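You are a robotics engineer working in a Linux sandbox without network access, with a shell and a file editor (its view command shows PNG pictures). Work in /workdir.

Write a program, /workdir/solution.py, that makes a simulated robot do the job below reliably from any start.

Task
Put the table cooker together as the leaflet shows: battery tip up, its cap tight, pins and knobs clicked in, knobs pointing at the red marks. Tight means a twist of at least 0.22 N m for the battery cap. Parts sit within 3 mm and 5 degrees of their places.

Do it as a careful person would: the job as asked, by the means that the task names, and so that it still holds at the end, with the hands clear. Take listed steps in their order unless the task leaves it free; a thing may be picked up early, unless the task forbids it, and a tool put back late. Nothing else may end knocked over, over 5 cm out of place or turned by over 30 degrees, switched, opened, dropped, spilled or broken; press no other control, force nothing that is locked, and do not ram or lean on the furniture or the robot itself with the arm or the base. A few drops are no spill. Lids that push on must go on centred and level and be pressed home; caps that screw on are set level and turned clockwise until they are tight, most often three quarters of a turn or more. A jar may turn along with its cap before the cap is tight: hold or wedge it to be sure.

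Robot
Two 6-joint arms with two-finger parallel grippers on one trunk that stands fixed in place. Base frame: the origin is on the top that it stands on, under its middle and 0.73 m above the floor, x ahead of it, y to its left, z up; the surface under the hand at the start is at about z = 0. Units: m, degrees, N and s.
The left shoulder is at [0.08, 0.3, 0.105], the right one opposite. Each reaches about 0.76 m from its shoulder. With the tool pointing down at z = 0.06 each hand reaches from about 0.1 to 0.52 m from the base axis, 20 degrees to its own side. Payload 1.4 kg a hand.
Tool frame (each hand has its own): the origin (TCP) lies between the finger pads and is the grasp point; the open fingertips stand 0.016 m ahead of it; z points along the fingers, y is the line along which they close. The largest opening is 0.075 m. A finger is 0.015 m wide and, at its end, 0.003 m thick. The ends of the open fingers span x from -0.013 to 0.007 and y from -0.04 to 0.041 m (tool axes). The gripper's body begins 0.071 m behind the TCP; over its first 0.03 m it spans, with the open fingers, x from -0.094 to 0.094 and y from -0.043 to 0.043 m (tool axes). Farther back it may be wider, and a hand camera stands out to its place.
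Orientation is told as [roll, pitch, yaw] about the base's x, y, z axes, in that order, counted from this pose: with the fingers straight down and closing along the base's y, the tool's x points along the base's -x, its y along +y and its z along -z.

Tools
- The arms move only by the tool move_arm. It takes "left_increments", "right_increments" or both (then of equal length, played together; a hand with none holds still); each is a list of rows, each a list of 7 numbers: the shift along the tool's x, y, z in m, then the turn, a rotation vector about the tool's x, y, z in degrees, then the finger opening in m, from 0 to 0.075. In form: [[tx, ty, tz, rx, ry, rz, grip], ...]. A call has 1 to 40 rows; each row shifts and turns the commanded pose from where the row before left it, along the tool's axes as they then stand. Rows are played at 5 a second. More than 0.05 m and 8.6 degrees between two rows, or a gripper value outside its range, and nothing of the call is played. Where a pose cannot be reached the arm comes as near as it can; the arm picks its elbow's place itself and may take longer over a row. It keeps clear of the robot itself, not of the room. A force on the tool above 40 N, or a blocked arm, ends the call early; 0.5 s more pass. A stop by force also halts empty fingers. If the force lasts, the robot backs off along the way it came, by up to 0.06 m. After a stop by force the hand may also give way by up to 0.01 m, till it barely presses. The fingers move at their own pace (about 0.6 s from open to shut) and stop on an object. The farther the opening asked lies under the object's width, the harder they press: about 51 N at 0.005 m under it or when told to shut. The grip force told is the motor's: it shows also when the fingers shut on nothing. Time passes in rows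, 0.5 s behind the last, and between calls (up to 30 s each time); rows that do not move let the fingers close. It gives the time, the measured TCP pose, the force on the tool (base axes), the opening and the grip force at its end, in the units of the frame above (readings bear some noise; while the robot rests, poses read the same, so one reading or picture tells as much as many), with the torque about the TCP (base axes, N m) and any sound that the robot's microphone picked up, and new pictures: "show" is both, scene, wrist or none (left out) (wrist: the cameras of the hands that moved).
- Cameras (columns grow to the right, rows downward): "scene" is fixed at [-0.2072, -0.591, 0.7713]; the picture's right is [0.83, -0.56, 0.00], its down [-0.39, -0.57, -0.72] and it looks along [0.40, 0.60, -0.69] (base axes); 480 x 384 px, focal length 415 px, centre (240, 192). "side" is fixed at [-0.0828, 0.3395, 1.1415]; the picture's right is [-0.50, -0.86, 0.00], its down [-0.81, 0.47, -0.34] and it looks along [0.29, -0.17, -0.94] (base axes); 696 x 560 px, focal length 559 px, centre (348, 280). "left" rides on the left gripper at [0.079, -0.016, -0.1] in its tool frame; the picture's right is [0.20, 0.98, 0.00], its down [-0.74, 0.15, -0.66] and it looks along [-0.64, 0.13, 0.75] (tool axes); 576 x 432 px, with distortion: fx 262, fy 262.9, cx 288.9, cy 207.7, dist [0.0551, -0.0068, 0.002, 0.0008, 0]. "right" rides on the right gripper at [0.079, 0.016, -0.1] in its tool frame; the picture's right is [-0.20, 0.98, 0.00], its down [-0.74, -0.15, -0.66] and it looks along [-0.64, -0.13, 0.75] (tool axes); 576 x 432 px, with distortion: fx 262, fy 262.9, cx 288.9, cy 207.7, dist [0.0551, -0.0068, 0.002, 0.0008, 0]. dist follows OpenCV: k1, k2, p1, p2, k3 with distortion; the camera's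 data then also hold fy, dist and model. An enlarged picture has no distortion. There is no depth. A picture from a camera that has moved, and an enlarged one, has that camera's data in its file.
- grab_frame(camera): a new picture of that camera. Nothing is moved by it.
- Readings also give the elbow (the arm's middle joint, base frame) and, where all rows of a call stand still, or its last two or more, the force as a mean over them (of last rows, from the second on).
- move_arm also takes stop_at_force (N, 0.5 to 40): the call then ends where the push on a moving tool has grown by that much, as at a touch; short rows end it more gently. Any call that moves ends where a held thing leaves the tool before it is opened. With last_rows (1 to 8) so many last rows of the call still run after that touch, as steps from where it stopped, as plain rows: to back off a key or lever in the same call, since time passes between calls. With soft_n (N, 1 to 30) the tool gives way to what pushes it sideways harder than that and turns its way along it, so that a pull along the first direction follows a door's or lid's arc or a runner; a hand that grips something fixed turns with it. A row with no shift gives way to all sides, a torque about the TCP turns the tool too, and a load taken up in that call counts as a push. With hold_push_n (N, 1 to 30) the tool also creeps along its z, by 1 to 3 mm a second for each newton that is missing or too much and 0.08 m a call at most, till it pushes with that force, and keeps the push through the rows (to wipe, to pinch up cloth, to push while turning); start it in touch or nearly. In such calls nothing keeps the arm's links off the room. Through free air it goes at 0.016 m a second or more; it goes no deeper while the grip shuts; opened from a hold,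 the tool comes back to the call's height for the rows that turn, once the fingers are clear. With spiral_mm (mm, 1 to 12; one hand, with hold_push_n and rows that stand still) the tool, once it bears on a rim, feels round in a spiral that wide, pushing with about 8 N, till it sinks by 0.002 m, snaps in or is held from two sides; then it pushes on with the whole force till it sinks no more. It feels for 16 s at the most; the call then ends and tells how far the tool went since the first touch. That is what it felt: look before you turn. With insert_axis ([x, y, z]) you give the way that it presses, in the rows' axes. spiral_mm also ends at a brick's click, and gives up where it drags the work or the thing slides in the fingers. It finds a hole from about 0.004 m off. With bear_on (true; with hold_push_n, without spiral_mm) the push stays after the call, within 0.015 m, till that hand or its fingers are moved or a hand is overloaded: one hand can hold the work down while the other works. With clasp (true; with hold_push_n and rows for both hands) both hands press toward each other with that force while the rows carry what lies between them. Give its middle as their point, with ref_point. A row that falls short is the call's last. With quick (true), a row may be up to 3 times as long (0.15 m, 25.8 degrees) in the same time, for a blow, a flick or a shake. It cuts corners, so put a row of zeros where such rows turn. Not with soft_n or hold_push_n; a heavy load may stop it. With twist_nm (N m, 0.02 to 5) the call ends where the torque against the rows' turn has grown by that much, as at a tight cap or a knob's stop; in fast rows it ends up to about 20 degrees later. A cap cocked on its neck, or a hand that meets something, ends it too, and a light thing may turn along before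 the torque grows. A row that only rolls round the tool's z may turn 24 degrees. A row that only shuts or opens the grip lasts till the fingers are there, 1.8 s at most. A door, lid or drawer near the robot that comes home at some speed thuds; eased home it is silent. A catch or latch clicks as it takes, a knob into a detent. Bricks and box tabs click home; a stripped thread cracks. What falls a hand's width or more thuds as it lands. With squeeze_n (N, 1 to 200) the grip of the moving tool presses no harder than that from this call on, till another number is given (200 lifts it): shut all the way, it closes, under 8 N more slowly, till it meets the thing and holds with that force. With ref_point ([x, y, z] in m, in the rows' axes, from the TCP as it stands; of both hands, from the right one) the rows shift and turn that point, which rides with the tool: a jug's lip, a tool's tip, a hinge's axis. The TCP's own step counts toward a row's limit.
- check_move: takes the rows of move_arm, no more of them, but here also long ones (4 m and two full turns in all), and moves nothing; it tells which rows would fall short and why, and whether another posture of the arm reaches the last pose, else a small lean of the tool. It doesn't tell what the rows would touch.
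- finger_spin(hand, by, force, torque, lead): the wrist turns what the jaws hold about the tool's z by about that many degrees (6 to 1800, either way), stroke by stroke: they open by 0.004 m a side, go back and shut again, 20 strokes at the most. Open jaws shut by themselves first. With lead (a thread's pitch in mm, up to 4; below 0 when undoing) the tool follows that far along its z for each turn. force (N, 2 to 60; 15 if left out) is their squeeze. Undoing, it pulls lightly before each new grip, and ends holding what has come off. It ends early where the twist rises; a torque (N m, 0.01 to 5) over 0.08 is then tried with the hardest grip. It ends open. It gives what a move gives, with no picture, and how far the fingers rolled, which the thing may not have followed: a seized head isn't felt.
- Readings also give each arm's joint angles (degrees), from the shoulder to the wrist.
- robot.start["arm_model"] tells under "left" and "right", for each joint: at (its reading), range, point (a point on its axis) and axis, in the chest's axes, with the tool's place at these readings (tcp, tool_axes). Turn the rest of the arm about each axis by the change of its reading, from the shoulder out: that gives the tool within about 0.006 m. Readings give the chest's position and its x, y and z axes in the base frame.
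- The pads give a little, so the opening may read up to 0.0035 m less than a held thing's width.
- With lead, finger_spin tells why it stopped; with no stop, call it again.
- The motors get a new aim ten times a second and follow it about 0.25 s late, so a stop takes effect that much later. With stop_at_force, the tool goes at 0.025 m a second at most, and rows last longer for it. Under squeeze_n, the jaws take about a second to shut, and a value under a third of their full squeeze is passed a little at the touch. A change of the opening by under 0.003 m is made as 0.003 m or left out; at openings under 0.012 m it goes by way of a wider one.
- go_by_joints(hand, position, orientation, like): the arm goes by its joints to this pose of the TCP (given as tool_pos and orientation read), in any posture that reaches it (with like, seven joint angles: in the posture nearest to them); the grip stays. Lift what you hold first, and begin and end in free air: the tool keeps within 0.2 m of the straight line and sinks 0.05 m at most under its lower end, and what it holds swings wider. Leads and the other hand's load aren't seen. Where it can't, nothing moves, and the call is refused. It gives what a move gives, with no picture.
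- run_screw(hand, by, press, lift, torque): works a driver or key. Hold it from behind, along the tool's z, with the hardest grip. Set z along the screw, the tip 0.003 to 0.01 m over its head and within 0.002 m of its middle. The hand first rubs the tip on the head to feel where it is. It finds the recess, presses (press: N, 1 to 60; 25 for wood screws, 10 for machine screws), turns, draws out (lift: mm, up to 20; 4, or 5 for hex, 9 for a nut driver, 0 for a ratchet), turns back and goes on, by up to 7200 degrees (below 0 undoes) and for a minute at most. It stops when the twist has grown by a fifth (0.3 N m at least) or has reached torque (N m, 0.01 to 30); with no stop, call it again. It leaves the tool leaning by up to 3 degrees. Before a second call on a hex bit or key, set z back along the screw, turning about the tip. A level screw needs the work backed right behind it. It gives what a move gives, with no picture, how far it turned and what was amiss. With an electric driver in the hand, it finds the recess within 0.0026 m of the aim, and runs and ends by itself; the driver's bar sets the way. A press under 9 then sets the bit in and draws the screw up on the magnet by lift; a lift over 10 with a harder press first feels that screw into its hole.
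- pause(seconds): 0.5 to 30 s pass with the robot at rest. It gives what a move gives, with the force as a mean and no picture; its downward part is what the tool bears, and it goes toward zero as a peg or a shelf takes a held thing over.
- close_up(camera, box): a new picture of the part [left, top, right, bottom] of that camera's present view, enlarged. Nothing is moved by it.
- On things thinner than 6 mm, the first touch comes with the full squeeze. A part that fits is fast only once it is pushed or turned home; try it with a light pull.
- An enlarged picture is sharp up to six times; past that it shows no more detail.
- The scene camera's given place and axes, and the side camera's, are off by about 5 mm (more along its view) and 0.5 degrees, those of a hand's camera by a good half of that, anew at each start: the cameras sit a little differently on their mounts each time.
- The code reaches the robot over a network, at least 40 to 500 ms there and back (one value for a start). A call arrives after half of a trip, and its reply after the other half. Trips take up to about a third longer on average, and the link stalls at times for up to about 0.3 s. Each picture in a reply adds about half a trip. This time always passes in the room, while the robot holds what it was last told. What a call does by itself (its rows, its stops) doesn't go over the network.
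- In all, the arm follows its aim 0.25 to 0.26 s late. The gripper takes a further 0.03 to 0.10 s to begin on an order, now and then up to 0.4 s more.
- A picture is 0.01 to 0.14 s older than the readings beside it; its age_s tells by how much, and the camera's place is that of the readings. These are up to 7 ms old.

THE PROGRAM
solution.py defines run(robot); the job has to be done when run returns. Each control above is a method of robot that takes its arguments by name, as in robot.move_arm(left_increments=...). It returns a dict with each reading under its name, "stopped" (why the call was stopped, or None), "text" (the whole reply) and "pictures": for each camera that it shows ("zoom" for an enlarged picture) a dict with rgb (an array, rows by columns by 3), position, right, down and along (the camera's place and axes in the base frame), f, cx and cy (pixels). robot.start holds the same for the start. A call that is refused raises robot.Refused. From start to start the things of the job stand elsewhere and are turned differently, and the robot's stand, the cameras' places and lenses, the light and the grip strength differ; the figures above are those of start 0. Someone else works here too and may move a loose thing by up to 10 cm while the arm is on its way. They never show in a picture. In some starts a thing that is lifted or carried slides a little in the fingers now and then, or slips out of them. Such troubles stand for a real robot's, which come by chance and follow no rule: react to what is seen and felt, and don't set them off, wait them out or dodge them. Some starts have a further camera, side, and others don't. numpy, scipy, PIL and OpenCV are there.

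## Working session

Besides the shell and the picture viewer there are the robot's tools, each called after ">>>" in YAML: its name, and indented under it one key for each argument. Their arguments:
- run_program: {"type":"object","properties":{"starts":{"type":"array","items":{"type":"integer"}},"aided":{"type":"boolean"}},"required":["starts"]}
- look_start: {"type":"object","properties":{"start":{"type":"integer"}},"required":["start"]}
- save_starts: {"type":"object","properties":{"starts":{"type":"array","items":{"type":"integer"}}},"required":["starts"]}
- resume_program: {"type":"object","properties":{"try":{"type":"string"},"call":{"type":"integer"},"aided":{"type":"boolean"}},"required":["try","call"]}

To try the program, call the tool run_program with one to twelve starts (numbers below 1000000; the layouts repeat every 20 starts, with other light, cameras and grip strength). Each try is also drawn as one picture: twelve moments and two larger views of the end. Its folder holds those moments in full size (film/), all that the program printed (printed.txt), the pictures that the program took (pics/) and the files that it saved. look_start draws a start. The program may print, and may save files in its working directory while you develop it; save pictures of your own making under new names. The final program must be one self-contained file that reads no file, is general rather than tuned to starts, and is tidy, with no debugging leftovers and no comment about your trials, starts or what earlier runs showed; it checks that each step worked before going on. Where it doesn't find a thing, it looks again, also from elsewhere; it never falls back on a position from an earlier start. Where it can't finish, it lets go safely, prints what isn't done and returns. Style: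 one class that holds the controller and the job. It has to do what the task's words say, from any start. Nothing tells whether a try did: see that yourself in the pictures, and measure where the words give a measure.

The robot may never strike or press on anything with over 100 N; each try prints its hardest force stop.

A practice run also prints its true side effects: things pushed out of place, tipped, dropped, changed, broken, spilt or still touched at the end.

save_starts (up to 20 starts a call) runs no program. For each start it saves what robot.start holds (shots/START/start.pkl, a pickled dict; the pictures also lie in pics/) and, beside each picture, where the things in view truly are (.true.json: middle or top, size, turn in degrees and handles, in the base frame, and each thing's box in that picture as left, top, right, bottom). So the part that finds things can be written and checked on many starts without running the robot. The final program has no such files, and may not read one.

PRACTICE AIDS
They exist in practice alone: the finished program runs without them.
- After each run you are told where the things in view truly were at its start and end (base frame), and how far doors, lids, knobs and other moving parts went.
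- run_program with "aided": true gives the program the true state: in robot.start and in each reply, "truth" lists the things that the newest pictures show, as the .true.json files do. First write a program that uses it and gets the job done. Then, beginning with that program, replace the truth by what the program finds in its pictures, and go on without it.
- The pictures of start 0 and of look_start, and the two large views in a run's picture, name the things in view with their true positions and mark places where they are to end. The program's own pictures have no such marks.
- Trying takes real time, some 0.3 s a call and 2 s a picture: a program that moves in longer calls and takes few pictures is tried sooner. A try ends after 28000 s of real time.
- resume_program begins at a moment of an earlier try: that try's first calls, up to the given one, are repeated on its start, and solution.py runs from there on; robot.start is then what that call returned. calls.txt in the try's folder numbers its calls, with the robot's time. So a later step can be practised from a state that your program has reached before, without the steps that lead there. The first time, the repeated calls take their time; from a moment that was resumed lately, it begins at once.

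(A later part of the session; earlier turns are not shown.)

```bash
cd /workdir/dev; cat src/9b*.py
```

```text
    # ------------------------------------------------------------ measuring at close range

    def zoom(self, arm, kind, T, margin):
        """An enlarged view of a thing and its surroundings."""
        around = margin * np.vstack([np.eye(3), -np.eye(3)])
        return self.picture(arm, (apply(T, SKINS[kind][:, :3])[:, None] + around).reshape(-1, 3))

    def sight_part(self, arm, part, T, reach):
        """Where a loose part that should be near T is; None if it is not there."""
        doubt = None
        if part.kind == 'pot rest' and T[2, 2] > .99:
            # A standing rest shows only its edge, so its distance is taken from what it stands in.
            T, doubt = self.sight_seat(arm, part.T, part.kind), spread(.4, 2)
        elif part.kind not in PINS and abs(T[2, 1 if part.kind == 'pot rest' else 2]) < .9999:
            borne = abs(on_table(part.kind, T) - T).max() < 4 * MM
            doubt = spread((6, 6, 2 if borne else 6), 5, inv(T) @ pose(p=apply(T, middle_of(part.kind))))
        view = self.zoom(arm, part.kind, T, reach)
        found = self.match(view, part.kind, look_alikes(part.kind, T), reach, self.scenery(arm, [part]), doubt)
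        if found.score <= RECOGNISED:
            return None
        return right_way_up(view, part.kind, found.T) if toppled(part.kind, T) or part.kind == 'cap' else found.T

    def sight_load(self, arm):
        """Measure how the part sits in the fingers, where it may have swung or slid."""
        kind, pads = arm.part.kind, shift(z=.012)
        view = self.zoom(arm, kind, self.tool(arm) @ arm.hold, .014)
        tool, hand = self.tool(arm), self.scenery(arm, [arm.part])[-1:]
        doubt = (spread(.5, (3, 6, 1.5), inv(arm.anchor) @ pads)
                 + spread((0, 0, 1.2), 0, pose((tool @ arm.anchor)[:3, :3].T)))
        found = self.match(view, kind, [tool @ arm.anchor], .008, hand, doubt)
        if found.score < .75:
            drop, roll, pitch = np.array(list(product(range(0, 19, 3), (-8, 0, 8), range(-24, 25, 8)))).T
            slips = raised(tool, -drop * MM) @ pads @ turn(0, roll * DEG) @ turn(1, pitch * DEG) @ inv(pads)
            again = self.match(view, kind, slips @ arm.anchor, .003, hand, doubt)
            found = again if again.merit > found.merit + .045 else found
        if found.score < RECOGNISED:
            raise RuntimeError(f'the {kind} is not in the hand as it should be')
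        if apart(kind, tool @ arm.anchor, found.T, 2 * MM, 4 * DEG):
            arm.anchor = inv(tool) @ found.T
            found = fit(view, SHAPES[kind], found.T, found.T, doubt, hand, (2, 1.5, 1.3))
        arm.hold = inv(tool) @ found.T

    def sight_seat(self, arm, seat, kind):
        """Where a seat is, as this camera sees the cooker or the rack and what is already on it."""
        def together(things):
            return [s for thing in things for s in moved(SHAPES[thing.kind], inv(base.T) @ thing.T)]

        if kind == 'pot rest' and seat[2, 3] < .03:
            base = self.rack
            built = hosts = [base] + [part for part in self.things() if part.kind == kind and part.T[2, 2] > .99
                                      and norm((part.T - base.T)[:3, 3]) < 2 * RACK_PITCH]
        else:
            # Pan, guard, rests and cap have play, so the last word goes to what holds the part.
            base = self.cooker
            built = [base] + [part for part in self.parts if part.done]
            hosts = [thing for thing in built
                     if (thing.kind == 'wind guard' if kind == 'pot rest' else thing.kind not in LOOSE + ('cap',))]
        view = self.zoom(arm, kind, seat, max(.075 - np.ptp(SKINS[kind][:, 0]) / 2, .015))
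        solids, scenery, frame = together(built), self.scenery(arm, built), inv(base.T) @ seat
        starts = [T for _, T in slide(view, solids, base.T, .07 * view.f[0], scenery, count=2)] + [base.T, *base.seen]
        rough = max((fit(view, solids, T, base.T, spread((5, 5, 2), (.35, .35, 1), frame), scenery, (7, 5, 3, 2, 1.3))
                     for T in starts), key=lambda f: f.score, default=None)
        if not rough or rough.score < .35:
            raise RuntimeError(f'the seat of the {kind} is not to be seen')
        base.seen = [rough.T]
        scenery.append((together(without(built, hosts)), rough.T))
        doubt, widths = spread((1, 1, .4), (.15, .15, .7), frame), (4, 3, 2, 1.3, 1)
        if kind == 'pot rest' and base is self.cooker:
            doubt, widths = spread((2, 2, .4), (.15, .15, 2), frame), (9, 6, *widths)
        return fit(view, together(hosts), rough.T, rough.T, doubt, scenery, widths).T @ frame

    # ------------------------------------------------------------ picking up

    def hover(self, move, tools):
        """Bring the open fingers over the first of some tool poses, all of which must be in reach."""
        arm, arm.grip = move.arm, move.grasp.opening
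        if not self.travel(arm, inverse(arm.root, raised(tools[0], move.source.rise))[0], 4, tools):
            raise RuntimeError(f'the {arm.side} arm cannot get to the {move.source.part.name}')

    def approach(self, move):
        """Bring the open fingers round a part; gives its pose as seen from there, or None if things have moved."""
        arm, part, rise = move.arm, move.source.part, move.source.rise
        tool = inv(part.T) @ move.take @ move.grasp.T
        self.hover(move, [part.T @ tool])
        seen = self.sight_part(arm, part, part.T, .022)
        if self.has_moved(part, part.T, seen) or self.hemmed_in(move, laid_down(part.kind, seen), tool):
            return None
        for height, tolerance, limit in ((.65 * rise, 2 * MM, 8 * MM), (2 * MM, 2.5 * MM, 5 * MM)):
            if norm(self.settle(arm, raised(seen @ tool, height), tolerance, 2)[:3]) > limit:
                raise RuntimeError(f'the fingers do not get round the {part.name}')
        earlier, seen = seen, self.sight_part(arm, part, seen, .008)
        if self.has_moved(part, earlier, seen):
            self.withdraw(arm, rise)
            return None
        self.settle(arm, seen @ tool, .8 * MM, 3)
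        return seen

    def hemmed_in(self, move, seen, tool):
        """Measure the loose parts beside the fingers' way from the same place; tells whether they block it."""
        def gap(other):
            return (distance(SHAPES[other.kind], apply(inv(other.T), balls[:, :3])) - balls[:, 3]).min()

        arm, part = move.arm, move.source.part
        balls = np.vstack(place_balls(raised(seen @ tool, np.linspace(0, move.source.rise, 9)), hand_balls(arm.grip)))
        near = [other for other in self.things([part]) if other.kind in LOOKS and not other.done and gap(other) < .012]
        for other in near:
            found = self.sight_part(arm, other, other.T, .018)
            other.T = other.T if found is None else laid_down(other.kind, found)
        blocked = any(gap(other) < -self.daring - MM for other in near)
        part.T = seen if blocked else part.T
        return blocked

    def has_moved(self, part, expected, seen):
        """Whether a part is gone from where it was expected, which is then noted."""
        if seen is not None and not apart(part.kind, expected, seen, .014, 8 * DEG):
            return False
        part.last, part.T, part.done = expected, None if seen is None else laid_down(part.kind, seen), False
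        return True

    def close_on(self, arm, grasp):
        """Shut the fingers, and make sure that they have met the part."""
        self.set_grip(arm, 0)
        if not -4 * MM < self.opening(arm) - grasp.width < 2 * MM:
            raise RuntimeError('the fingers have missed the part')

    def pick(self, move):
        """Take a part as planned; tells whether it was there."""
        arm, part, grasp = move.arm, move.source.part, move.grasp
        seen = self.approach(move)
        if seen is None:
            return False
        hold = inv(self.tool(arm)) @ seen @ inv(part.T) @ move.take
        self.close_on(arm, grasp)
        arm.part, arm.grasp = part, grasp
        arm.hold = arm.anchor = shift(y=-(hold @ grasp.T)[1, 3]) @ hold
        self.withdraw(arm, move.source.rise)
        self.sight_load(arm)
        return True

    def withdraw(self, arm, rise):
        """Draw the open fingers off a part, or lift it straight up; one that holds fast is left where it is."""
        tool, heights, part = self.tool(arm), np.linspace(rise, 0, 12), arm.part
        tools = shift(z=heights) @ tool if part else raised(tool, heights)
        goal = tools[np.argmax(self.postures(arm, tools)[1] > -2 * DEG)]
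        with suppress(RuntimeError):
            self.ease(arm, goal, speed=.04, rows=3)
        if part and norm((goal - self.tool(arm))[:3, 3]) > (.035 if part.kind in BIG else .015):
            self.let_go(arm)
            part.T = self.tool(arm) @ arm.hold
            part.done = part.kind in PINS + KNOBS and sits_right(part.kind, self.seat_of(part), part.T)
            self.withdraw(arm, rise)
            raise RuntimeError(f'the {part.name} is caught')

    # ------------------------------------------------------------ putting down and putting in

    def put(self, move):
        """Bring the held part to its planned place and let go of it there; tells whether it stays as it should."""
        arm, part = move.arm, move.arm.part
        move = self.carry(move)
        if move.target.role == 'stage':
            self.set_down(arm, move.put)
        else:
            self.insert(arm, move.put)
        snaps = part.kind in PINS + KNOBS
        part.T, part.done = move.put, snaps and move.final
        self.let_go(arm)
        if finger_room(part.kind, part.T, (part.T @ inv(arm.hold))[None], arm.grip)[0] < -2 * MM:
            self.ease(arm, self.tool(arm) @ shift(z=-.02), speed=.04, rows=3)
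        self.withdraw(arm, move.target.rise)
        if part.kind in ROUND_GRIPS and part.T[2, 2] < .99:
            part.last, part.T = part.T, None
        sits = move.target.role == 'stage' or snaps or self.check_seat(arm, part)
        part.done = sits and move.final
        return sits

    def carry(self, move):
        """Bring the held part over its place, planning anew if it has slid or the way is barred; gives the move."""
        def has_slid():
            return apart(kind, inv(move.grasp.T), arm.hold, 5 * MM, 6 * DEG)

        def barely_held():
            return move.final and kind in PINS and bite(arm.hold) < 2 * MM

        arm, kind, arrived = move.arm, move.arm.part.kind, True
        for _ in range(5):
            if has_slid() or barely_held() or not arrived:
                move = self.plan_held(arm, move.final and not barely_held())
            tool = move.put @ inv(arm.hold)
            above = shift(z=move.target.rise) @ tool
            arrived = self.travel(arm, inverse(arm.root, above)[0], 4, [tool])
            if arrived:
                if norm((self.tool(arm) - above)[:3, 3]) > .022:
                    raise RuntimeError(f'the {kind} has caught on something')
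                self.sight_load(arm)
                if not (has_slid() or barely_held()):
                    return move
        raise RuntimeError(f'the {kind} cannot be brought to its place')

    def height(self, arm, place):
        """How far the held part is above a place."""
        return (self.tool(arm) @ arm.hold - place)[2, 3]

    def lower(self, arm, place, height, **options):
        """Aim the held part at a height above a place; tells how high it stays."""
        self.ease(arm, shift(z=height) @ place @ inv(arm.hold), **options)
        return self.height(arm, place)

    def set_down(self, arm, place):
        """Lower the held part until the table bears it."""
        self.settle(arm, shift(z=.012) @ place @ inv(arm.hold), 1.5 * MM, 2)
        for height in np.arange(6, -20, -4) * MM:
            if self.lower(arm, place, height, rows=5) > height + 2.5 * MM:
                return

    def relax(self, arm):
        """Take the strain off the hand."""
        self.move(arm, interpolate(arm.aim, arm.reading + arm.sag, .01, 3 * DEG))

    def let_go(self, arm):
        self.relax(arm)
        self.set_grip(arm, arm.grasp.release)
        arm.part = None

    def insert(self, arm, seat):
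        """Line the held part up over its seat and ease it home."""
        kind = arm.part.kind
        engage, home, push = FITS[kind] * np.array([MM, MM, 1])
        home = max(home, arm.grasp.drop + 2.5 * MM)
        seen, self.snapped = self.sight_seat(arm, seat, kind), False
        self.settle(arm, shift(z=clear_height(kind) + .016) @ seen @ inv(arm.hold), 3 * MM, 2)
        for attempt in range(3):
            self.settle(arm, shift(z=engage + 6 * MM) @ seen @ inv(arm.hold), 1.5 * MM, 2)
            self.sight_load(arm)
            seen = self.sight_seat(arm, seat, kind)
            self.settle(arm, shift(z=engage + 3 * MM) @ seen @ inv(arm.hold), .6 * MM)
            height = self.feed(arm, seen, engage, min(home, engage / 2))
            if -5.5 * MM < height < home and (not push or self.press(arm, push + 5 * attempt)) or push and self.snapped:
                return
            if abs(height - engage) < 6 * MM and kind not in PINS:
                self.touch_up(arm, engage - height)
            self.lower(arm, seen, engage + 6 * MM, speed=.03, rows=1)
            self.realign(arm)
        raise RuntimeError(f'the {kind} does not go in')

    def touch_up(self, arm, rise):
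        """Slide the held part's estimate along the line of sight to the height that was felt."""
        ray = (arm.hold - arm.mount)[:3, 3]
        arm.hold = arm.anchor = pose(p=ray * rise / (self.tool(arm)[2, :3] @ ray)) @ arm.hold

    def feed(self, arm, seat, engage, sunk):
        """Ease the held part down step by step, coaxing it where it is held up too high; tells how high it stays."""
        kind, floor = arm.part.kind, arm.grasp.drop or -9 * MM
        aim = height = engage + MM
        coaxings = 0 if kind == 'cap' else 3
        for _ in range(16):
            gliding = 6.5 * MM < height < engage - 4 * MM
            aim = max(max(height - .01, 3 * MM) if gliding else min(aim, height) - 3.5 * MM, floor)
            height = self.lower(arm, seat, aim, speed=.015, rows=7)
            if height > aim + (MM if kind in PINS else 3 * MM):
                way_in = self.coax(arm, seat, height) if coaxings and height > sunk else None
                if way_in is None or kind in PINS:
                    break
                seat, aim, coaxings = way_in, self.height(arm, seat), coaxings - 1
            if aim <= floor:
                break
        return self.height(arm, seat)

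    def coax(self, arm, seat, height):
        """Bear lightly on a part that is held up, then try it round about; gives the place where it sinks, or None."""
        borne = self.lower(arm, seat, height, rows=7, force=4)
        if borne < height - 1.7 * MM:
            return seat
        x, y = (self.tool(arm) @ arm.mount - seat)[:2, 3]
        for place in pose(p=apply(turn(2, np.arctan2(y, x)), PROBES)) @ seat:
            self.lower(arm, place, height + 2 * MM, rows=5)
            if self.lower(arm, place, height - 2.5 * MM, rows=7) < height - 1.5 * MM:
                return place
            # A pin's socket is sprung, and gives way only under some force.
            if arm.part.kind in PINS and self.lower(arm, place, height, rows=7, force=4) < borne - MM:
                return place
        return None

    def press(self, arm, push):
        """Push the held part straight down, harder and harder; tells whether it has snapped in."""
        for force in np.arange(8, min(push, 33) + 1, 5):
            aim = arm.reading + arm.sag + self.lead(arm, force)
            if self.snapped or not self.play(arm, np.vstack([interpolate(arm.aim, aim, .008, 2.5 * DEG)[1:], aim])):
                break
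        self.relax(arm)
        return self.snapped

    def sight_seated(self, arm, part):
        """Where a part that was put in is, as seen against its seat; None if it is not there."""
        seat = self.sight_seat(arm, part.T, part.kind)
        view, drift = self.zoom(arm, part.kind, seat, .012), seat @ inv(part.T)
        scenery = [(S, drift @ T) for S, T in self.scenery(arm, [part])[:-1]] + self.scenery(arm)[-1:]
        doubt = spread((.4, .4, 2) if part.kind == 'pot rest' else 2, 3)
        found = self.match(view, part.kind, [seat], .008, scenery, doubt)
        # One picture tells distance poorly, so a small error along the line of sight does not count.
        expected, seen = [apply(T, middle_of(part.kind)) - view.T[:3, 3] for T in (seat, found.T)]
        back = expected / norm(expected) * np.clip(norm(expected) - norm(seen), -.008, .004)
        return inv(drift) @ pose(p=back) @ found.T if found.score > RECOGNISED else None

    def check_seat(self, arm, part):
        """Whether a part that was put in sits right, if need be by a look from elsewhere; if not, note where it is."""
        found = None
        for again in (False, True):
            with suppress(RuntimeError):
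                camera = again and self.look_at(apply(part.T, SKINS[part.kind][:, :3]), [part])
                found = self.sight_seated(camera or arm, part)
            if found is not None and sits_right(part.kind, part.T, found):
                part.T = upright(found, part.T[2, 3]) if part.kind in LOOSE else part.T
                return True
        part.last, part.T = part.T, found
        return False

    # ------------------------------------------------------------ screwing the cap down

    def tighten(self, move):
        """Screw the cap down; one that jams early or never takes is left loose, to be set on anew."""
        arm, cap, rise = move.arm, move.source.part, move.source.rise
        self.hover(move, cap.T @ move.arc[[0, -1]])
        move.neck = self.sight_seat(arm, cap.T, cap.kind)
        self.settle(arm, raised(move.neck @ move.arc[0], .65 * rise), 2 * MM, 2)
        self.ease(arm, move.neck @ move.arc[0], speed=.04, rows=3)
        resisted = self.screw(move, move.arc, CAP_TWIST, CAP_TURNS)
        self.cap_tight = cap.done = resisted and self.cap_turns > .75
        if resisted and not self.cap_tight:
            self.screw(move, move.arc[::-1], 2 * CAP_TWIST, -.25)
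        self.cap_turns = 0
        self.withdraw(arm, rise)

    def screw(self, move, arc, twist, goal):
        """Turn the cap about its neck, stroke by stroke, up to a count of turns; tells whether it held out before."""
        arm, cap, resisted = move.arm, move.source.part, 0
        while resisted < 2 and self.cap_turns / goal < 1:
            self.regrip(move, arc)
            start = self.tool(arm)
            if not self.sweep(arm, move.neck @ arc, 2, twist_nm=twist) and 'torque' not in str(self.reply['stopped']):
                raise RuntimeError('the hand was held up in turning the cap')
            turned = -yaw_of(self.tool(arm) @ inv(start))
            resisted = resisted + 1 if self.reply['stopped'] and abs(turned) < 12 * DEG else 0
            self.cap_turns += turned / (2 * np.pi)
            cap.T = pose(cap.T[:3, :3], self.seat_of(cap)[:3, 3] - Z * CAP_PITCH * np.clip(self.cap_turns, 0, 2))
            self.relax(arm)
            self.set_grip(arm, move.grasp.opening)
        return resisted == 2

    def regrip(self, move, arc):
        """Take the open fingers back to the start of a stroke and shut them on the cap, centred on its neck."""
        arm, cap = move.arm, move.source.part
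        place = norm(offset(self.tool(arm), move.neck @ arc)[:, 3:], axis=1).argmin()
        if place > 3:
            self.sweep(arm, move.neck @ arc[place::-3])
        for _ in range(3):
            self.settle(arm, move.neck @ arc[0], MM, 2)
            earlier, move.neck = move.neck, self.sight_seat(arm, cap.T, cap.kind)
            if norm((move.neck - earlier)[:2, 3]) < MM:
                break
        self.close_on(arm, move.grasp)

    # ------------------------------------------------------------ the job

    def recover(self):
        """After a mishap: note what was lost, get clear, put down what is still held, and draw back."""
        for arm in self.arms:
            if arm.part and self.opening(arm) < max(arm.grasp.width - 4 * MM, .8 * MM):
                arm.part.last, arm.part.T, arm.part = self.tool(arm) @ arm.hold, None, None
            if not self.parked(arm):
                with suppress(RuntimeError):
                    self.relax(arm)
                    if not arm.part and not arm.grip:
                        self.set_grip(arm, min(self.opening(arm) + .012, OPEN))
                    self.withdraw(arm, .03)
            if arm.part:
                self.put(self.plan_held(arm, False))
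            self.park(arm)

    def advance(self, part):
        """Take a part one move nearer to its seat, or screw it down there."""
        if part.T is None:
            self.find_again(part)
            seat = self.seat_of(part)
            if part.kind not in PINS + KNOBS and not apart(part.kind, seat, part.T, MM, DEG):
                part.done = self.check_seat(self.left if self.parked(self.right) else self.right, part)
                return
        move = self.plan_turning(part) if part.done else self.plan(part)
        if not move:
            part.last, part.T = part.T, None
            raise RuntimeError(f'the hands cannot get at the {part.name}')
        twin = move.source.part
        if twin.kind == part.kind:
            twin.T, part.T, move.source.part = part.T, twin.T, part
        T, went_well = move.take, False
        try:
            if part.done:
                self.tighten(move)
                went_well = True
            elif self.pick(move):
                T = move.put
                went_well = self.put(move)
        finally:
            if not went_well:
                self.setbacks[twin.kind].append(T @ move.grasp.T)

    def finished(self, part):
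        return part.done and (part.kind != 'cap' or self.cap_tight)

    def fit_part(self, part):
        """Get one part to its seat, trying again where something goes amiss."""
        trouble = 'it does not sit right'
        if part.kind == 'pot rest':
            self.choose_seat(part)
        for _ in range(16):
            try:
                if any(arm.part for arm in self.arms):
                    self.recover()
                self.advance(part)
            except RuntimeError as mishap:
                trouble = mishap
                with suppress(RuntimeError):
                    self.recover()
            if self.finished(part):
                return
        raise RuntimeError(f'the {part.name} could not be fitted: {trouble}')

    def clear_hands(self):
        """Put down what is still held and draw both hands away."""
        for arm in self.arms:
            if arm.part:
                with suppress(RuntimeError):
                    self.recover()
            with suppress(RuntimeError):
                self.park(arm)

    def run(self):
        try:
            self.prepare()
            self.survey()
            for part in self.parts:
                self.fit_part(part)
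        except (RuntimeError, LookupError) as trouble:
            print(f'Stopped: {trouble}.')
        self.clear_hands()
        left_over = [part.name for part in self.parts if not self.finished(part)]
        print('Not done: ' + ', '.join(left_over) + '.' if left_over else 'The cooker is put together.')


def run(robot):
    CookerJob(robot).run()
```

```bash
cd /workdir/dev; cat src/6_class.py
```

```text
# ---------------------------------------------------------------- the room

CELLS = grid((-.14, .86), (-.6, .92), 5 * MM)
POLE = np.vstack([beads((0, 0, 10), (0, 0, 60), 58), beads((-25, 0, 100), (-160, 0, 640), 34)])
BASE_PLATES = [block(box((22, 98), (y - 103, y + 103), (0, 8)), 'dark') for y in (300, -300)]
PARK = np.radians([15, -30, 95, 80, 0, 0])
HEADROOM, HIGH_HEADROOM = .075, .115
DETOUR = 2.5
RECOGNISED = .52
JOINT_WEIGHT = np.array([1, 1, 1, .6, .5, .4])


WALLS = [block(box((0, 2e3), (-3e3, 1e3), (0, 2e3))), block(box((-2e3, 1e3), (0, 2e3), (0, 2e3)))]
TABLE_DEPTH, LEAFLET_WIDTH = .8, .42


def leaflet_shape(foot, ys):
    """A leaflet and its stand, from the x of its foot and the y of its sides."""
    return block([(foot / MM + x, y / MM, z) for y in ys for x, z in ((0, 0), (149, 257), (160, 257), (170, 0))])


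def find_corner(blue, seen):
    """The corner between the front and the left wall, from where the table's hue ends."""
    steps = [(np.roll(blue, -1, k) - np.roll(blue, 1, k)) * np.roll(seen, -1, k) * np.roll(seen, 1, k) for k in (0, 1)]
    places, found = np.arange(.55, .9, MM), []
    for R in turn(2, np.arange(-6, 6, .25) * DEG):
        along = np.moveaxis(CELLS @ R[:3, :3], -1, 0)
        lines = [cv2.GaussianBlur(np.histogram(a, places, weights=np.tanh(step / .08))[0], (1, 0), 1, sigmaY=3).ravel()
                 for a, step in zip(along, steps)]
        found.append((np.max(lines, 1), R @ shift(*places[np.argmax(lines, 1)])))
    strengths, corner = max(found, key=lambda f: f[0].sum())
    return corner if strengths.min() > 3 else None


def find_leaflets(paper, corner, cooker):
    """The leaflet behind the cooker, and whatever hides the front wall's foot at the table's far end."""
    cells, width = grid((-.3, -.05), (-1.4, 0), 5 * MM), round(LEAFLET_WIDTH / (5 * MM))
    paper = on_chart(paper, apply(corner, cells.reshape(-1, 3))).reshape(cells.shape[:2]).astype(np.float32)
    kernel = np.zeros((11, width + 12), np.float32)
    kernel[:3, 6:-6], kernel[3:, 6:-6], kernel[3:, :6], kernel[3:, -6:] = -1, 3 / 8, -3 / 8, -3 / 8
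    match = cv2.filter2D(paper - .5, -1, kernel, anchor=(6, 3), borderType=cv2.BORDER_CONSTANT)
    behind = abs(cells[..., 1] + LEAFLET_WIDTH / 2 - (inv(corner) @ cooker)[1, 3]) < .15
    row, column = np.unravel_index((match * behind).argmax(), match.shape)
    foot, side = cells[row, column, :2] - 2.5 * MM
    far = cells[0, np.argmax(np.cumsum(paper[min(row + 2, len(paper) - 1):, :column + 1].mean(0) - .75)), 1]
    return [leaflet_shape(foot, (side, side + LEAFLET_WIDTH)), leaflet_shape(foot, (-2, far))]


def on_chart(values, points):
    """The values of the cells under the points."""
    index = ((points - CELLS[0, 0])[:, :2] / (5 * MM)).round().astype(int)
    return values[tuple(np.clip(index, 0, np.array(values.shape) - 1).T)]


def without(things, others):
    return [thing for thing in things if not any(thing is other for other in others)]


def merged(sites):
    """One site that offers the poses of several."""
    arrays = {name: np.concatenate([getattr(site, name) for site in sites], axis)
              for name, axis in (('poses', 0), ('tools', 1), ('costs', 2), ('checked', 2))}
    return Record(**{**vars(sites[0]), **arrays})


def read_joints(reply, side):
    R = Rotation.from_euler('xyz', reply[side + '_orientation'], degrees=True).as_matrix()
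    return inverse(SHOULDER[side], pose(R, reply[side + '_tool_pos']) @ DOWN)[0]


def interpolate(start, end, stride, angle):
    """Postures from start to end, so close that hand and wrist move by stride and turn by angle."""
    *_, wrist, tool = links(np.eye(4), np.linspace(start, end, 9))
    steps = offset(tool[:-1], tool[1:])
    count = 8 * max(norm(steps[:, :3], axis=1).max() / stride, norm(steps[:, 3:], axis=1).max() / angle,
                    norm(np.diff(wrist[:, :3, 3], axis=0), axis=1).max() / stride)
    return np.linspace(start, end, int(count) + 2)


class CookerJob:
    """The controller of both arms and the job that it does."""

    def __init__(self, robot):
        self.robot, self.reply = robot, robot.start
        self.random = np.random.default_rng(1)
        self.arms = [self.new_arm(side) for side in SHOULDER]
        self.left, self.right = self.arms
        self.cooker, self.rack = [Record(name=kind, kind=kind, T=None, seen=[], done=True)
                                  for kind in ('cooker', 'rack')]
        self.parts = [Record(name=kind, kind=kind, seat=shift(x * MM, y * MM, z * MM) @ turn(2, angle * DEG), T=None,
                             last=None, merit=0, done=False) for kind, x, y, z, angle in STEPS]
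        self.setbacks = {kind: [] for kind in FITS}
        self.guard = next(part for part in self.parts if part.kind == 'wind guard')
        self.wide_views, self.examined, self.hints = [], [], []
        self.snapped, self.cap_turns, self.cap_tight = False, 0, False
        self.room = Record(T=shift(.6, .54), solids=WALLS + [leaflet_shape(-.21, (-2, 0))], screens=[])
        self.chart, self.clutter, self.headroom, self.daring = np.zeros(CELLS.shape), None, HIGH_HEADROOM, 0

    def new_arm(self, side):
        reading, picture = read_joints(self.reply, side), self.reply['pictures'][side]
        mount = inv(forward(SHOULDER[side], reading)) @ told_pose(picture)
        return Record(side=side, home=reading, reading=reading, aim=reading, zero=np.zeros(6), sag=np.zeros(6),
                      told_root=SHOULDER[side], root=SHOULDER[side], told_mount=mount, mount=mount,
                      lens=make_view(picture, mount), wood=None, grip=OPEN,
                      park=PARK * [1 if side == 'left' else -1, 1, 1, 1, 1, 1],
                      part=None, hold=None, anchor=None, grasp=None, barred=[], cooker_sights=[], finger_sights=[])

    # ------------------------------------------------------------ readings and pictures

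    def call(self, control, **arguments):
        try:
            reply = getattr(self.robot, control)(**arguments)
        except self.robot.Refused as refusal:
            raise RuntimeError(f'{control} was refused: {refusal}') from None
        if 'left_tool_pos' in reply:
            self.reply = reply
            for arm in self.arms:
                arm.reading = read_joints(reply, arm.side)
        self.snapped |= any(sound in str(reply.get('heard')) for sound in ('snap', 'click'))
        return reply

    def joints(self, arm):
        return arm.reading + arm.zero

    def tool(self, arm):
        return forward(arm.root, self.joints(arm))

    def opening(self, arm):
        return self.reply[arm.side + '_opening']

    def other(self, arm):
        return self.right if arm is self.left else self.left

    def picture(self, arm, points=None):
        """A view from the hand's camera, enlarged round the points if there are any."""
        if points is None:
            picture = self.call('grab_frame', camera=arm.side)['pictures'][arm.side]
        else:
            size = arm.lens.size
            pixels = np.clip(project(arm.lens, apply(inv(self.tool(arm) @ arm.mount), points)), 0, size)
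            half = size * np.clip((np.ptp(pixels, axis=0) / size).max() / 2, 1 / 12, .5)
            middle = np.clip((pixels.min(0) + pixels.max(0)) / 2, half, size - half)
            frame = np.r_[middle - half, middle + half].round().astype(int).tolist()
            picture = self.call('close_up', camera=arm.side, box=frame)['pictures']['zoom']
        arm.reading = inverse(arm.told_root, told_pose(picture) @ inv(arm.told_mount))[0]
        view = make_view(picture, self.tool(arm) @ arm.mount, arm.wood)
        view.arm, view.reading = arm, arm.reading
        return view

    # ------------------------------------------------------------ what is in the way

    def things(self, skip=()):
        """All that is known to stand on the table or to sit on the cooker."""
        placed = [thing for thing in (self.cooker, self.rack, *self.parts) if thing.T is not None]
        return without(placed, [*skip, *(arm.part for arm in self.arms)])

    def scenery(self, arm, skip=()):
        """Solids and poses of the things, the hand and what it holds."""
        tool = self.tool(arm)
        found = [(SHAPES[thing.kind], thing.T) for thing in self.things(skip)]
        found.append((finger_shapes(self.opening(arm)) + [PALM], tool))
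        if arm.part and without([arm.part], skip):
            found.append((SHAPES[arm.part.kind], tool @ arm.hold))
        return found

    def arm_balls(self, arm, q=None):
        frames = links(arm.root, self.joints(arm) if q is None else q)
        return np.concatenate([place_balls(T, balls) for T, balls in zip(frames, LINK_BALLS)], -2)

    def robot_balls(self, arm):
        """The pole and the other arm."""
        other = self.other(arm)
        fingers = place_balls(self.tool(other), np.array([[-.015, 0, -.02, .06]]))
        return np.vstack([POLE, np.vstack([self.arm_balls(other), fingers]) + [0, 0, 0, .02]])

    def gaps(self, arm, q, opening, load=None, skip=()):
        """For postures and each ball of links, fingers, hand and load: its gap to anything, and its height."""
        frames = links(arm.root, q)
        hand = hand_balls(opening) if load is None else np.vstack([hand_balls(opening), load])
        balls = np.concatenate([place_balls(T, B) for T, B in zip(frames, LINK_BALLS[:-1] + [hand])][:0:-1], 1)
        flat = balls.reshape(-1, 4)
        gap = np.minimum(self.room_at(flat[:, :3], skip) - flat[:, 3], ball_gap(flat, self.robot_balls(arm)))
        gap = gap.reshape(len(q), -1)
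        gap[:, -1] = np.minimum(gap[:, -1], own_gap(q - arm.zero) + 3 * MM)
        for barred in arm.barred:
            gap[:, -1] = np.minimum(gap[:, -1], .15 * (norm((q - barred) * JOINT_WEIGHT, axis=1) - .2))
        return gap, (balls[..., 2] - balls[..., 3])[:, :-len(LINK_BALLS[1])]

    def clearance(self, arm, q, opening, load=None, skip=()):
        """For each posture, the least gap to anything and the least height over the table."""
        return [values.min(1) for values in self.gaps(arm, q, opening, load, skip)]

    def room_at(self, points, skip=()):
        """How far points are from the room and from all that stands on the table."""
        gap = np.minimum(distance(self.room.solids, apply(inv(self.room.T), points)), distance(BASE_PLATES, points))
        for thing in self.things(skip):
            span = corners(SHAPES[thing.kind], thing.T)
            away = box_distance(span.min(0), span.max(0), points)
            near = away < np.minimum(gap, .08)
            if near.any():
                away[near] = distance(SHAPES[thing.kind], apply(inv(thing.T), points[near]))
            gap = np.minimum(gap, away)
        if self.clutter is not None:
            gap = np.minimum(gap, np.hypot(on_chart(self.clutter, points), np.maximum(points[:, 2] - .1, 0)))
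        return gap

    def load(self, arm):
        return place_balls(arm.hold, SKINS[arm.part.kind]) if arm.part else None

    # ------------------------------------------------------------ moving

    def rows(self, arm, aims):
        """The increments that take the commanded pose through joint postures."""
        poses = forward(arm.told_root, np.vstack([arm.aim, aims]))
        steps = offset(poses[:-1], poses[1:])
        return np.c_[steps[:, :3], steps[:, 3:] / DEG, np.full(len(steps), arm.grip)].tolist()

    def play(self, arm, aims, **options):
        """Command a row of joint postures; tells whether they all ran."""
        aims = np.clip(aims, JOINT_MIN, JOINT_MAX)
        for first in range(0, len(aims), 40):
            batch = aims[first:first + 40]
            reply = self.call('move_arm', **{arm.side + '_increments': self.rows(arm, batch)}, **options)
            fell_short = 'out of reach' in reply['text']
            arm.aim = arm.reading if reply['stopped'] or fell_short else batch[-1]
            if fell_short:
                self.realign(arm)
            if reply['stopped'] or fell_short and abs(arm.reading - batch[-1]).max() > 5 * DEG:
                return False
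        return True

    def in_reach(self, arm, aims):
        """Ask whether the arm would follow postures; the first that it would not is barred from now on."""
        aims = np.array(aims)[np.unique(np.linspace(0, len(aims) - 1, 40).round().astype(int))]
        text = self.call('check_move', **{arm.side + '_increments': self.rows(arm, aims)})['text']
        short = re.search(r'short: row (\d+)', text)
        if short:
            arm.barred.append(aims[int(short[1]) - 1] + arm.zero)
        return not short

    def realign(self, arm):
        """Give the commanded pose anew as a whole, since increments let it drift."""
        T = forward(arm.told_root, arm.aim)
        angles = Rotation.from_matrix((T @ inv(DOWN))[:3, :3]).as_euler('xyz', degrees=True)
        with suppress(RuntimeError):
            self.call('go_by_joints', hand=arm.side, position=T[:3, 3].tolist(), orientation=angles.tolist(),
                      like=self.reply[arm.side + '_joint angles'])

    def move(self, arm, aims, **options):
        if not self.play(arm, aims, **options):
            raise RuntimeError(f'the {arm.side} arm was held up: {self.reply["stopped"] or "out of reach"}')

    def paced(self, arm, postures):
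        """Aims along straight joint paths through true postures, slowing at each."""
        aims = [arm.aim]
        for q in postures:
            end = q - arm.zero + arm.sag
            count = int(1.3 * len(interpolate(aims[-1], end, .04, 7.5 * DEG))) + 1
            pace = np.minimum(np.minimum(np.arange(count) + 1, count - np.arange(count)), max(count / 5, 1))
            aims += list(aims[-1] + (end - aims[-1]) * (np.cumsum(pace) / pace.sum())[:, None])
        return aims[1:]

    def route(self, arm, goal):
        """Postures on a free way to the goal, the shortest through a lazily checked road map; None if there is none."""
        start, opening, load = self.joints(arm), max(self.opening(arm), arm.grip), self.load(arm)
        ends = np.array([start, goal])
        end_gaps, end_heights = self.clearance(arm, ends, opening, load)
        end_points = forward(arm.root, ends)[:, :3, 3]

        def free(q):
            gap, height = self.clearance(arm, q, opening, load)
            away = norm((forward(arm.root, q)[:, None, :3, 3] - end_points)[..., :2], axis=2)
            return ((gap > np.minimum((end_gaps - 2 * MM - .2 * abs(end_gaps) + .2 * away).min(1), .018))
                    & (height > np.minimum((end_heights - 2 * MM + .6 * away).min(1), self.headroom)))

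        nodes, checked = ends, {}
        for scatter in (0, .2, .35, .6, .9, .9):
            if scatter:
                mix = self.random.choice([0, 1, .3, .5, .7], (70, 1))
                fresh = start + mix * (goal - start) + scatter * self.random.normal(size=(70, 6))
                fresh[:, 1:4] += (PARK - fresh)[:, 1:4] * self.random.uniform(0, scatter, (70, 1))
                fresh = np.clip(fresh, JOINT_MIN + 3 * DEG, JOINT_MAX - 3 * DEG)
                nodes = np.vstack([nodes, fresh[self.well_posed(arm, fresh) & free(fresh)]])
            lengths = norm((nodes[:, None] - nodes) * JOINT_WEIGHT, axis=2) + .15
            for _ in range(120):
                for edge in [edge for edge, ok in checked.items() if not ok]:
                    lengths[edge] = lengths[edge[::-1]] = 0
                before, path = dijkstra(lengths, indices=1, return_predecessors=True)[1], [0]
                if before[0] < 0:
                    break
                while path[-1] != 1:
                    path.append(before[path[-1]])
                for edge in zip(path, path[1:]):
                    if edge not in checked:
                        q = interpolate(*nodes[list(edge)], .012, 6 * DEG)
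                        checked[edge] = self.well_posed(arm, q).all() and free(q[::4]).all() and free(q).all()
                    if not checked[edge]:
                        break
                else:
                    return nodes[path[1:]]
        return None

    def lead(self, arm, force):
        """How far the joints must be led for the hand or its load to push straight down."""
        return force * push_lead(arm.root, self.joints(arm), arm.hold[:3, 3] if arm.part else np.zeros(3))

    def aims_for(self, arm, tools, slack, force=0.):
        """Aims through tool poses, each joint led by a multiple of its dead band that slack gives for the postures."""
        q, room = self.postures(arm, tools)
        if room[-1] < -3 * DEG:
            raise RuntimeError(f'the {arm.side} arm does not reach that far')
        aims = q - arm.zero + arm.sag + slack(q) * dead_band(q[-1]) + self.lead(arm, force)
        return np.vstack([interpolate(arm.aim, aims[0], .03, 7 * DEG)[1:-1], aims])

    def sweep(self, arm, tools, force=0., **options):
        """Go smoothly through tool poses, with each joint led ahead of its friction; tells whether all rows ran."""
        def ahead(q):
            pace = np.gradient(q, axis=0)
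            return np.tanh(4 * pace / (abs(pace).max(0) + .02 * DEG))
        return self.play(arm, self.aims_for(arm, tools, ahead, force), **options)

    def jiggle(self, arm, tools, sizes, force=0.):
        """Go through tool poses with a slight shake that frees the joints."""
        self.move(arm, self.aims_for(arm, tools, lambda q: shake(sizes), force), quick=True)

    def ease(self, arm, target, speed=.02, rows=11, force=0.):
        """Go straight to a tool pose with a shake that dies away over so many rows."""
        start = forward(arm.root, arm.aim + arm.zero - arm.sag)
        way = offset(start, target)
        count = int(max(norm(way[:3]) / (.2 * speed), norm(way[3:]) / (2 * DEG))) + 1
        tools = nudge(start, way * np.minimum(np.arange(1, count + rows + 2) / count, 1)[:, None])
        self.jiggle(arm, tools, np.r_[np.full(count, 2.5), np.linspace(2.5, 1.1, rows), 0], force)

    def settle(self, arm, target, tolerance, tries=3):
        """Bring the tool, or the part in it, to rest within a tolerance, learning how the joints sag."""
        goal, point = inverse(arm.root, target)[0], arm.hold if arm.part else np.eye(4)
        for _ in range(tries):
            self.ease(arm, target, speed=.04)
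            error = offset(self.tool(arm) @ point, target @ point)
            miss = ((target - self.tool(arm)) @ point)[:3, 3]
            arm.sag = np.clip(arm.sag + .6 * (goal - self.joints(arm)), -DEG, DEG)
            if max(norm(miss * [1, 1, .4]), .04 * norm(error[3:])) < tolerance:
                break
        return error

    def set_grip(self, arm, opening):
        arm.grip = opening
        self.move(arm, [arm.aim])

    def well_posed(self, arm, q):
        """Which postures the arm will really take when it is told their tool poses."""
        again, room = inverse(arm.root, forward(arm.root, q))
        return (room > -4 * DEG) & (abs(again - q).max(-1) < 1e-4)

    def travel(self, arm, goal, rest=2, beyond=()):
        """Go to a posture with the other arm out of the way; tells whether it and the poses beyond are in reach."""
        self.park(self.other(arm))
        self.realign(arm)
        return self.make_way(arm, goal, rest, [inverse(arm.root, T)[0] - arm.zero for T in beyond])

    def make_way(self, arm, goal, rest=0, beyond=()):
        for _ in range(4):
            postures = self.route(arm, goal)
            if postures is None:
                break
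            aims = self.paced(arm, postures)
            if self.in_reach(arm, [*aims, *beyond]):
                self.move(arm, aims + aims[-1:] * rest)
                return True
            if norm((arm.barred[-1] - goal) * JOINT_WEIGHT) < .25:
                break
        return False

    def parked(self, arm):
        return abs(self.joints(arm) - arm.park).max() < 6 * DEG

    def park(self, arm):
        if not (self.parked(arm) or self.make_way(arm, arm.park)):
            raise RuntimeError(f'the {arm.side} arm cannot draw back')

    def postures(self, arm, tools):
        """True joint angles for tool poses, and the room left at the joint limits."""
        q, room = inverse(arm.root, tools)
        return q, np.minimum(room + 3 * DEG, np.minimum(q - arm.zero - JOINT_MIN, JOINT_MAX - q + arm.zero).min(-1))
```

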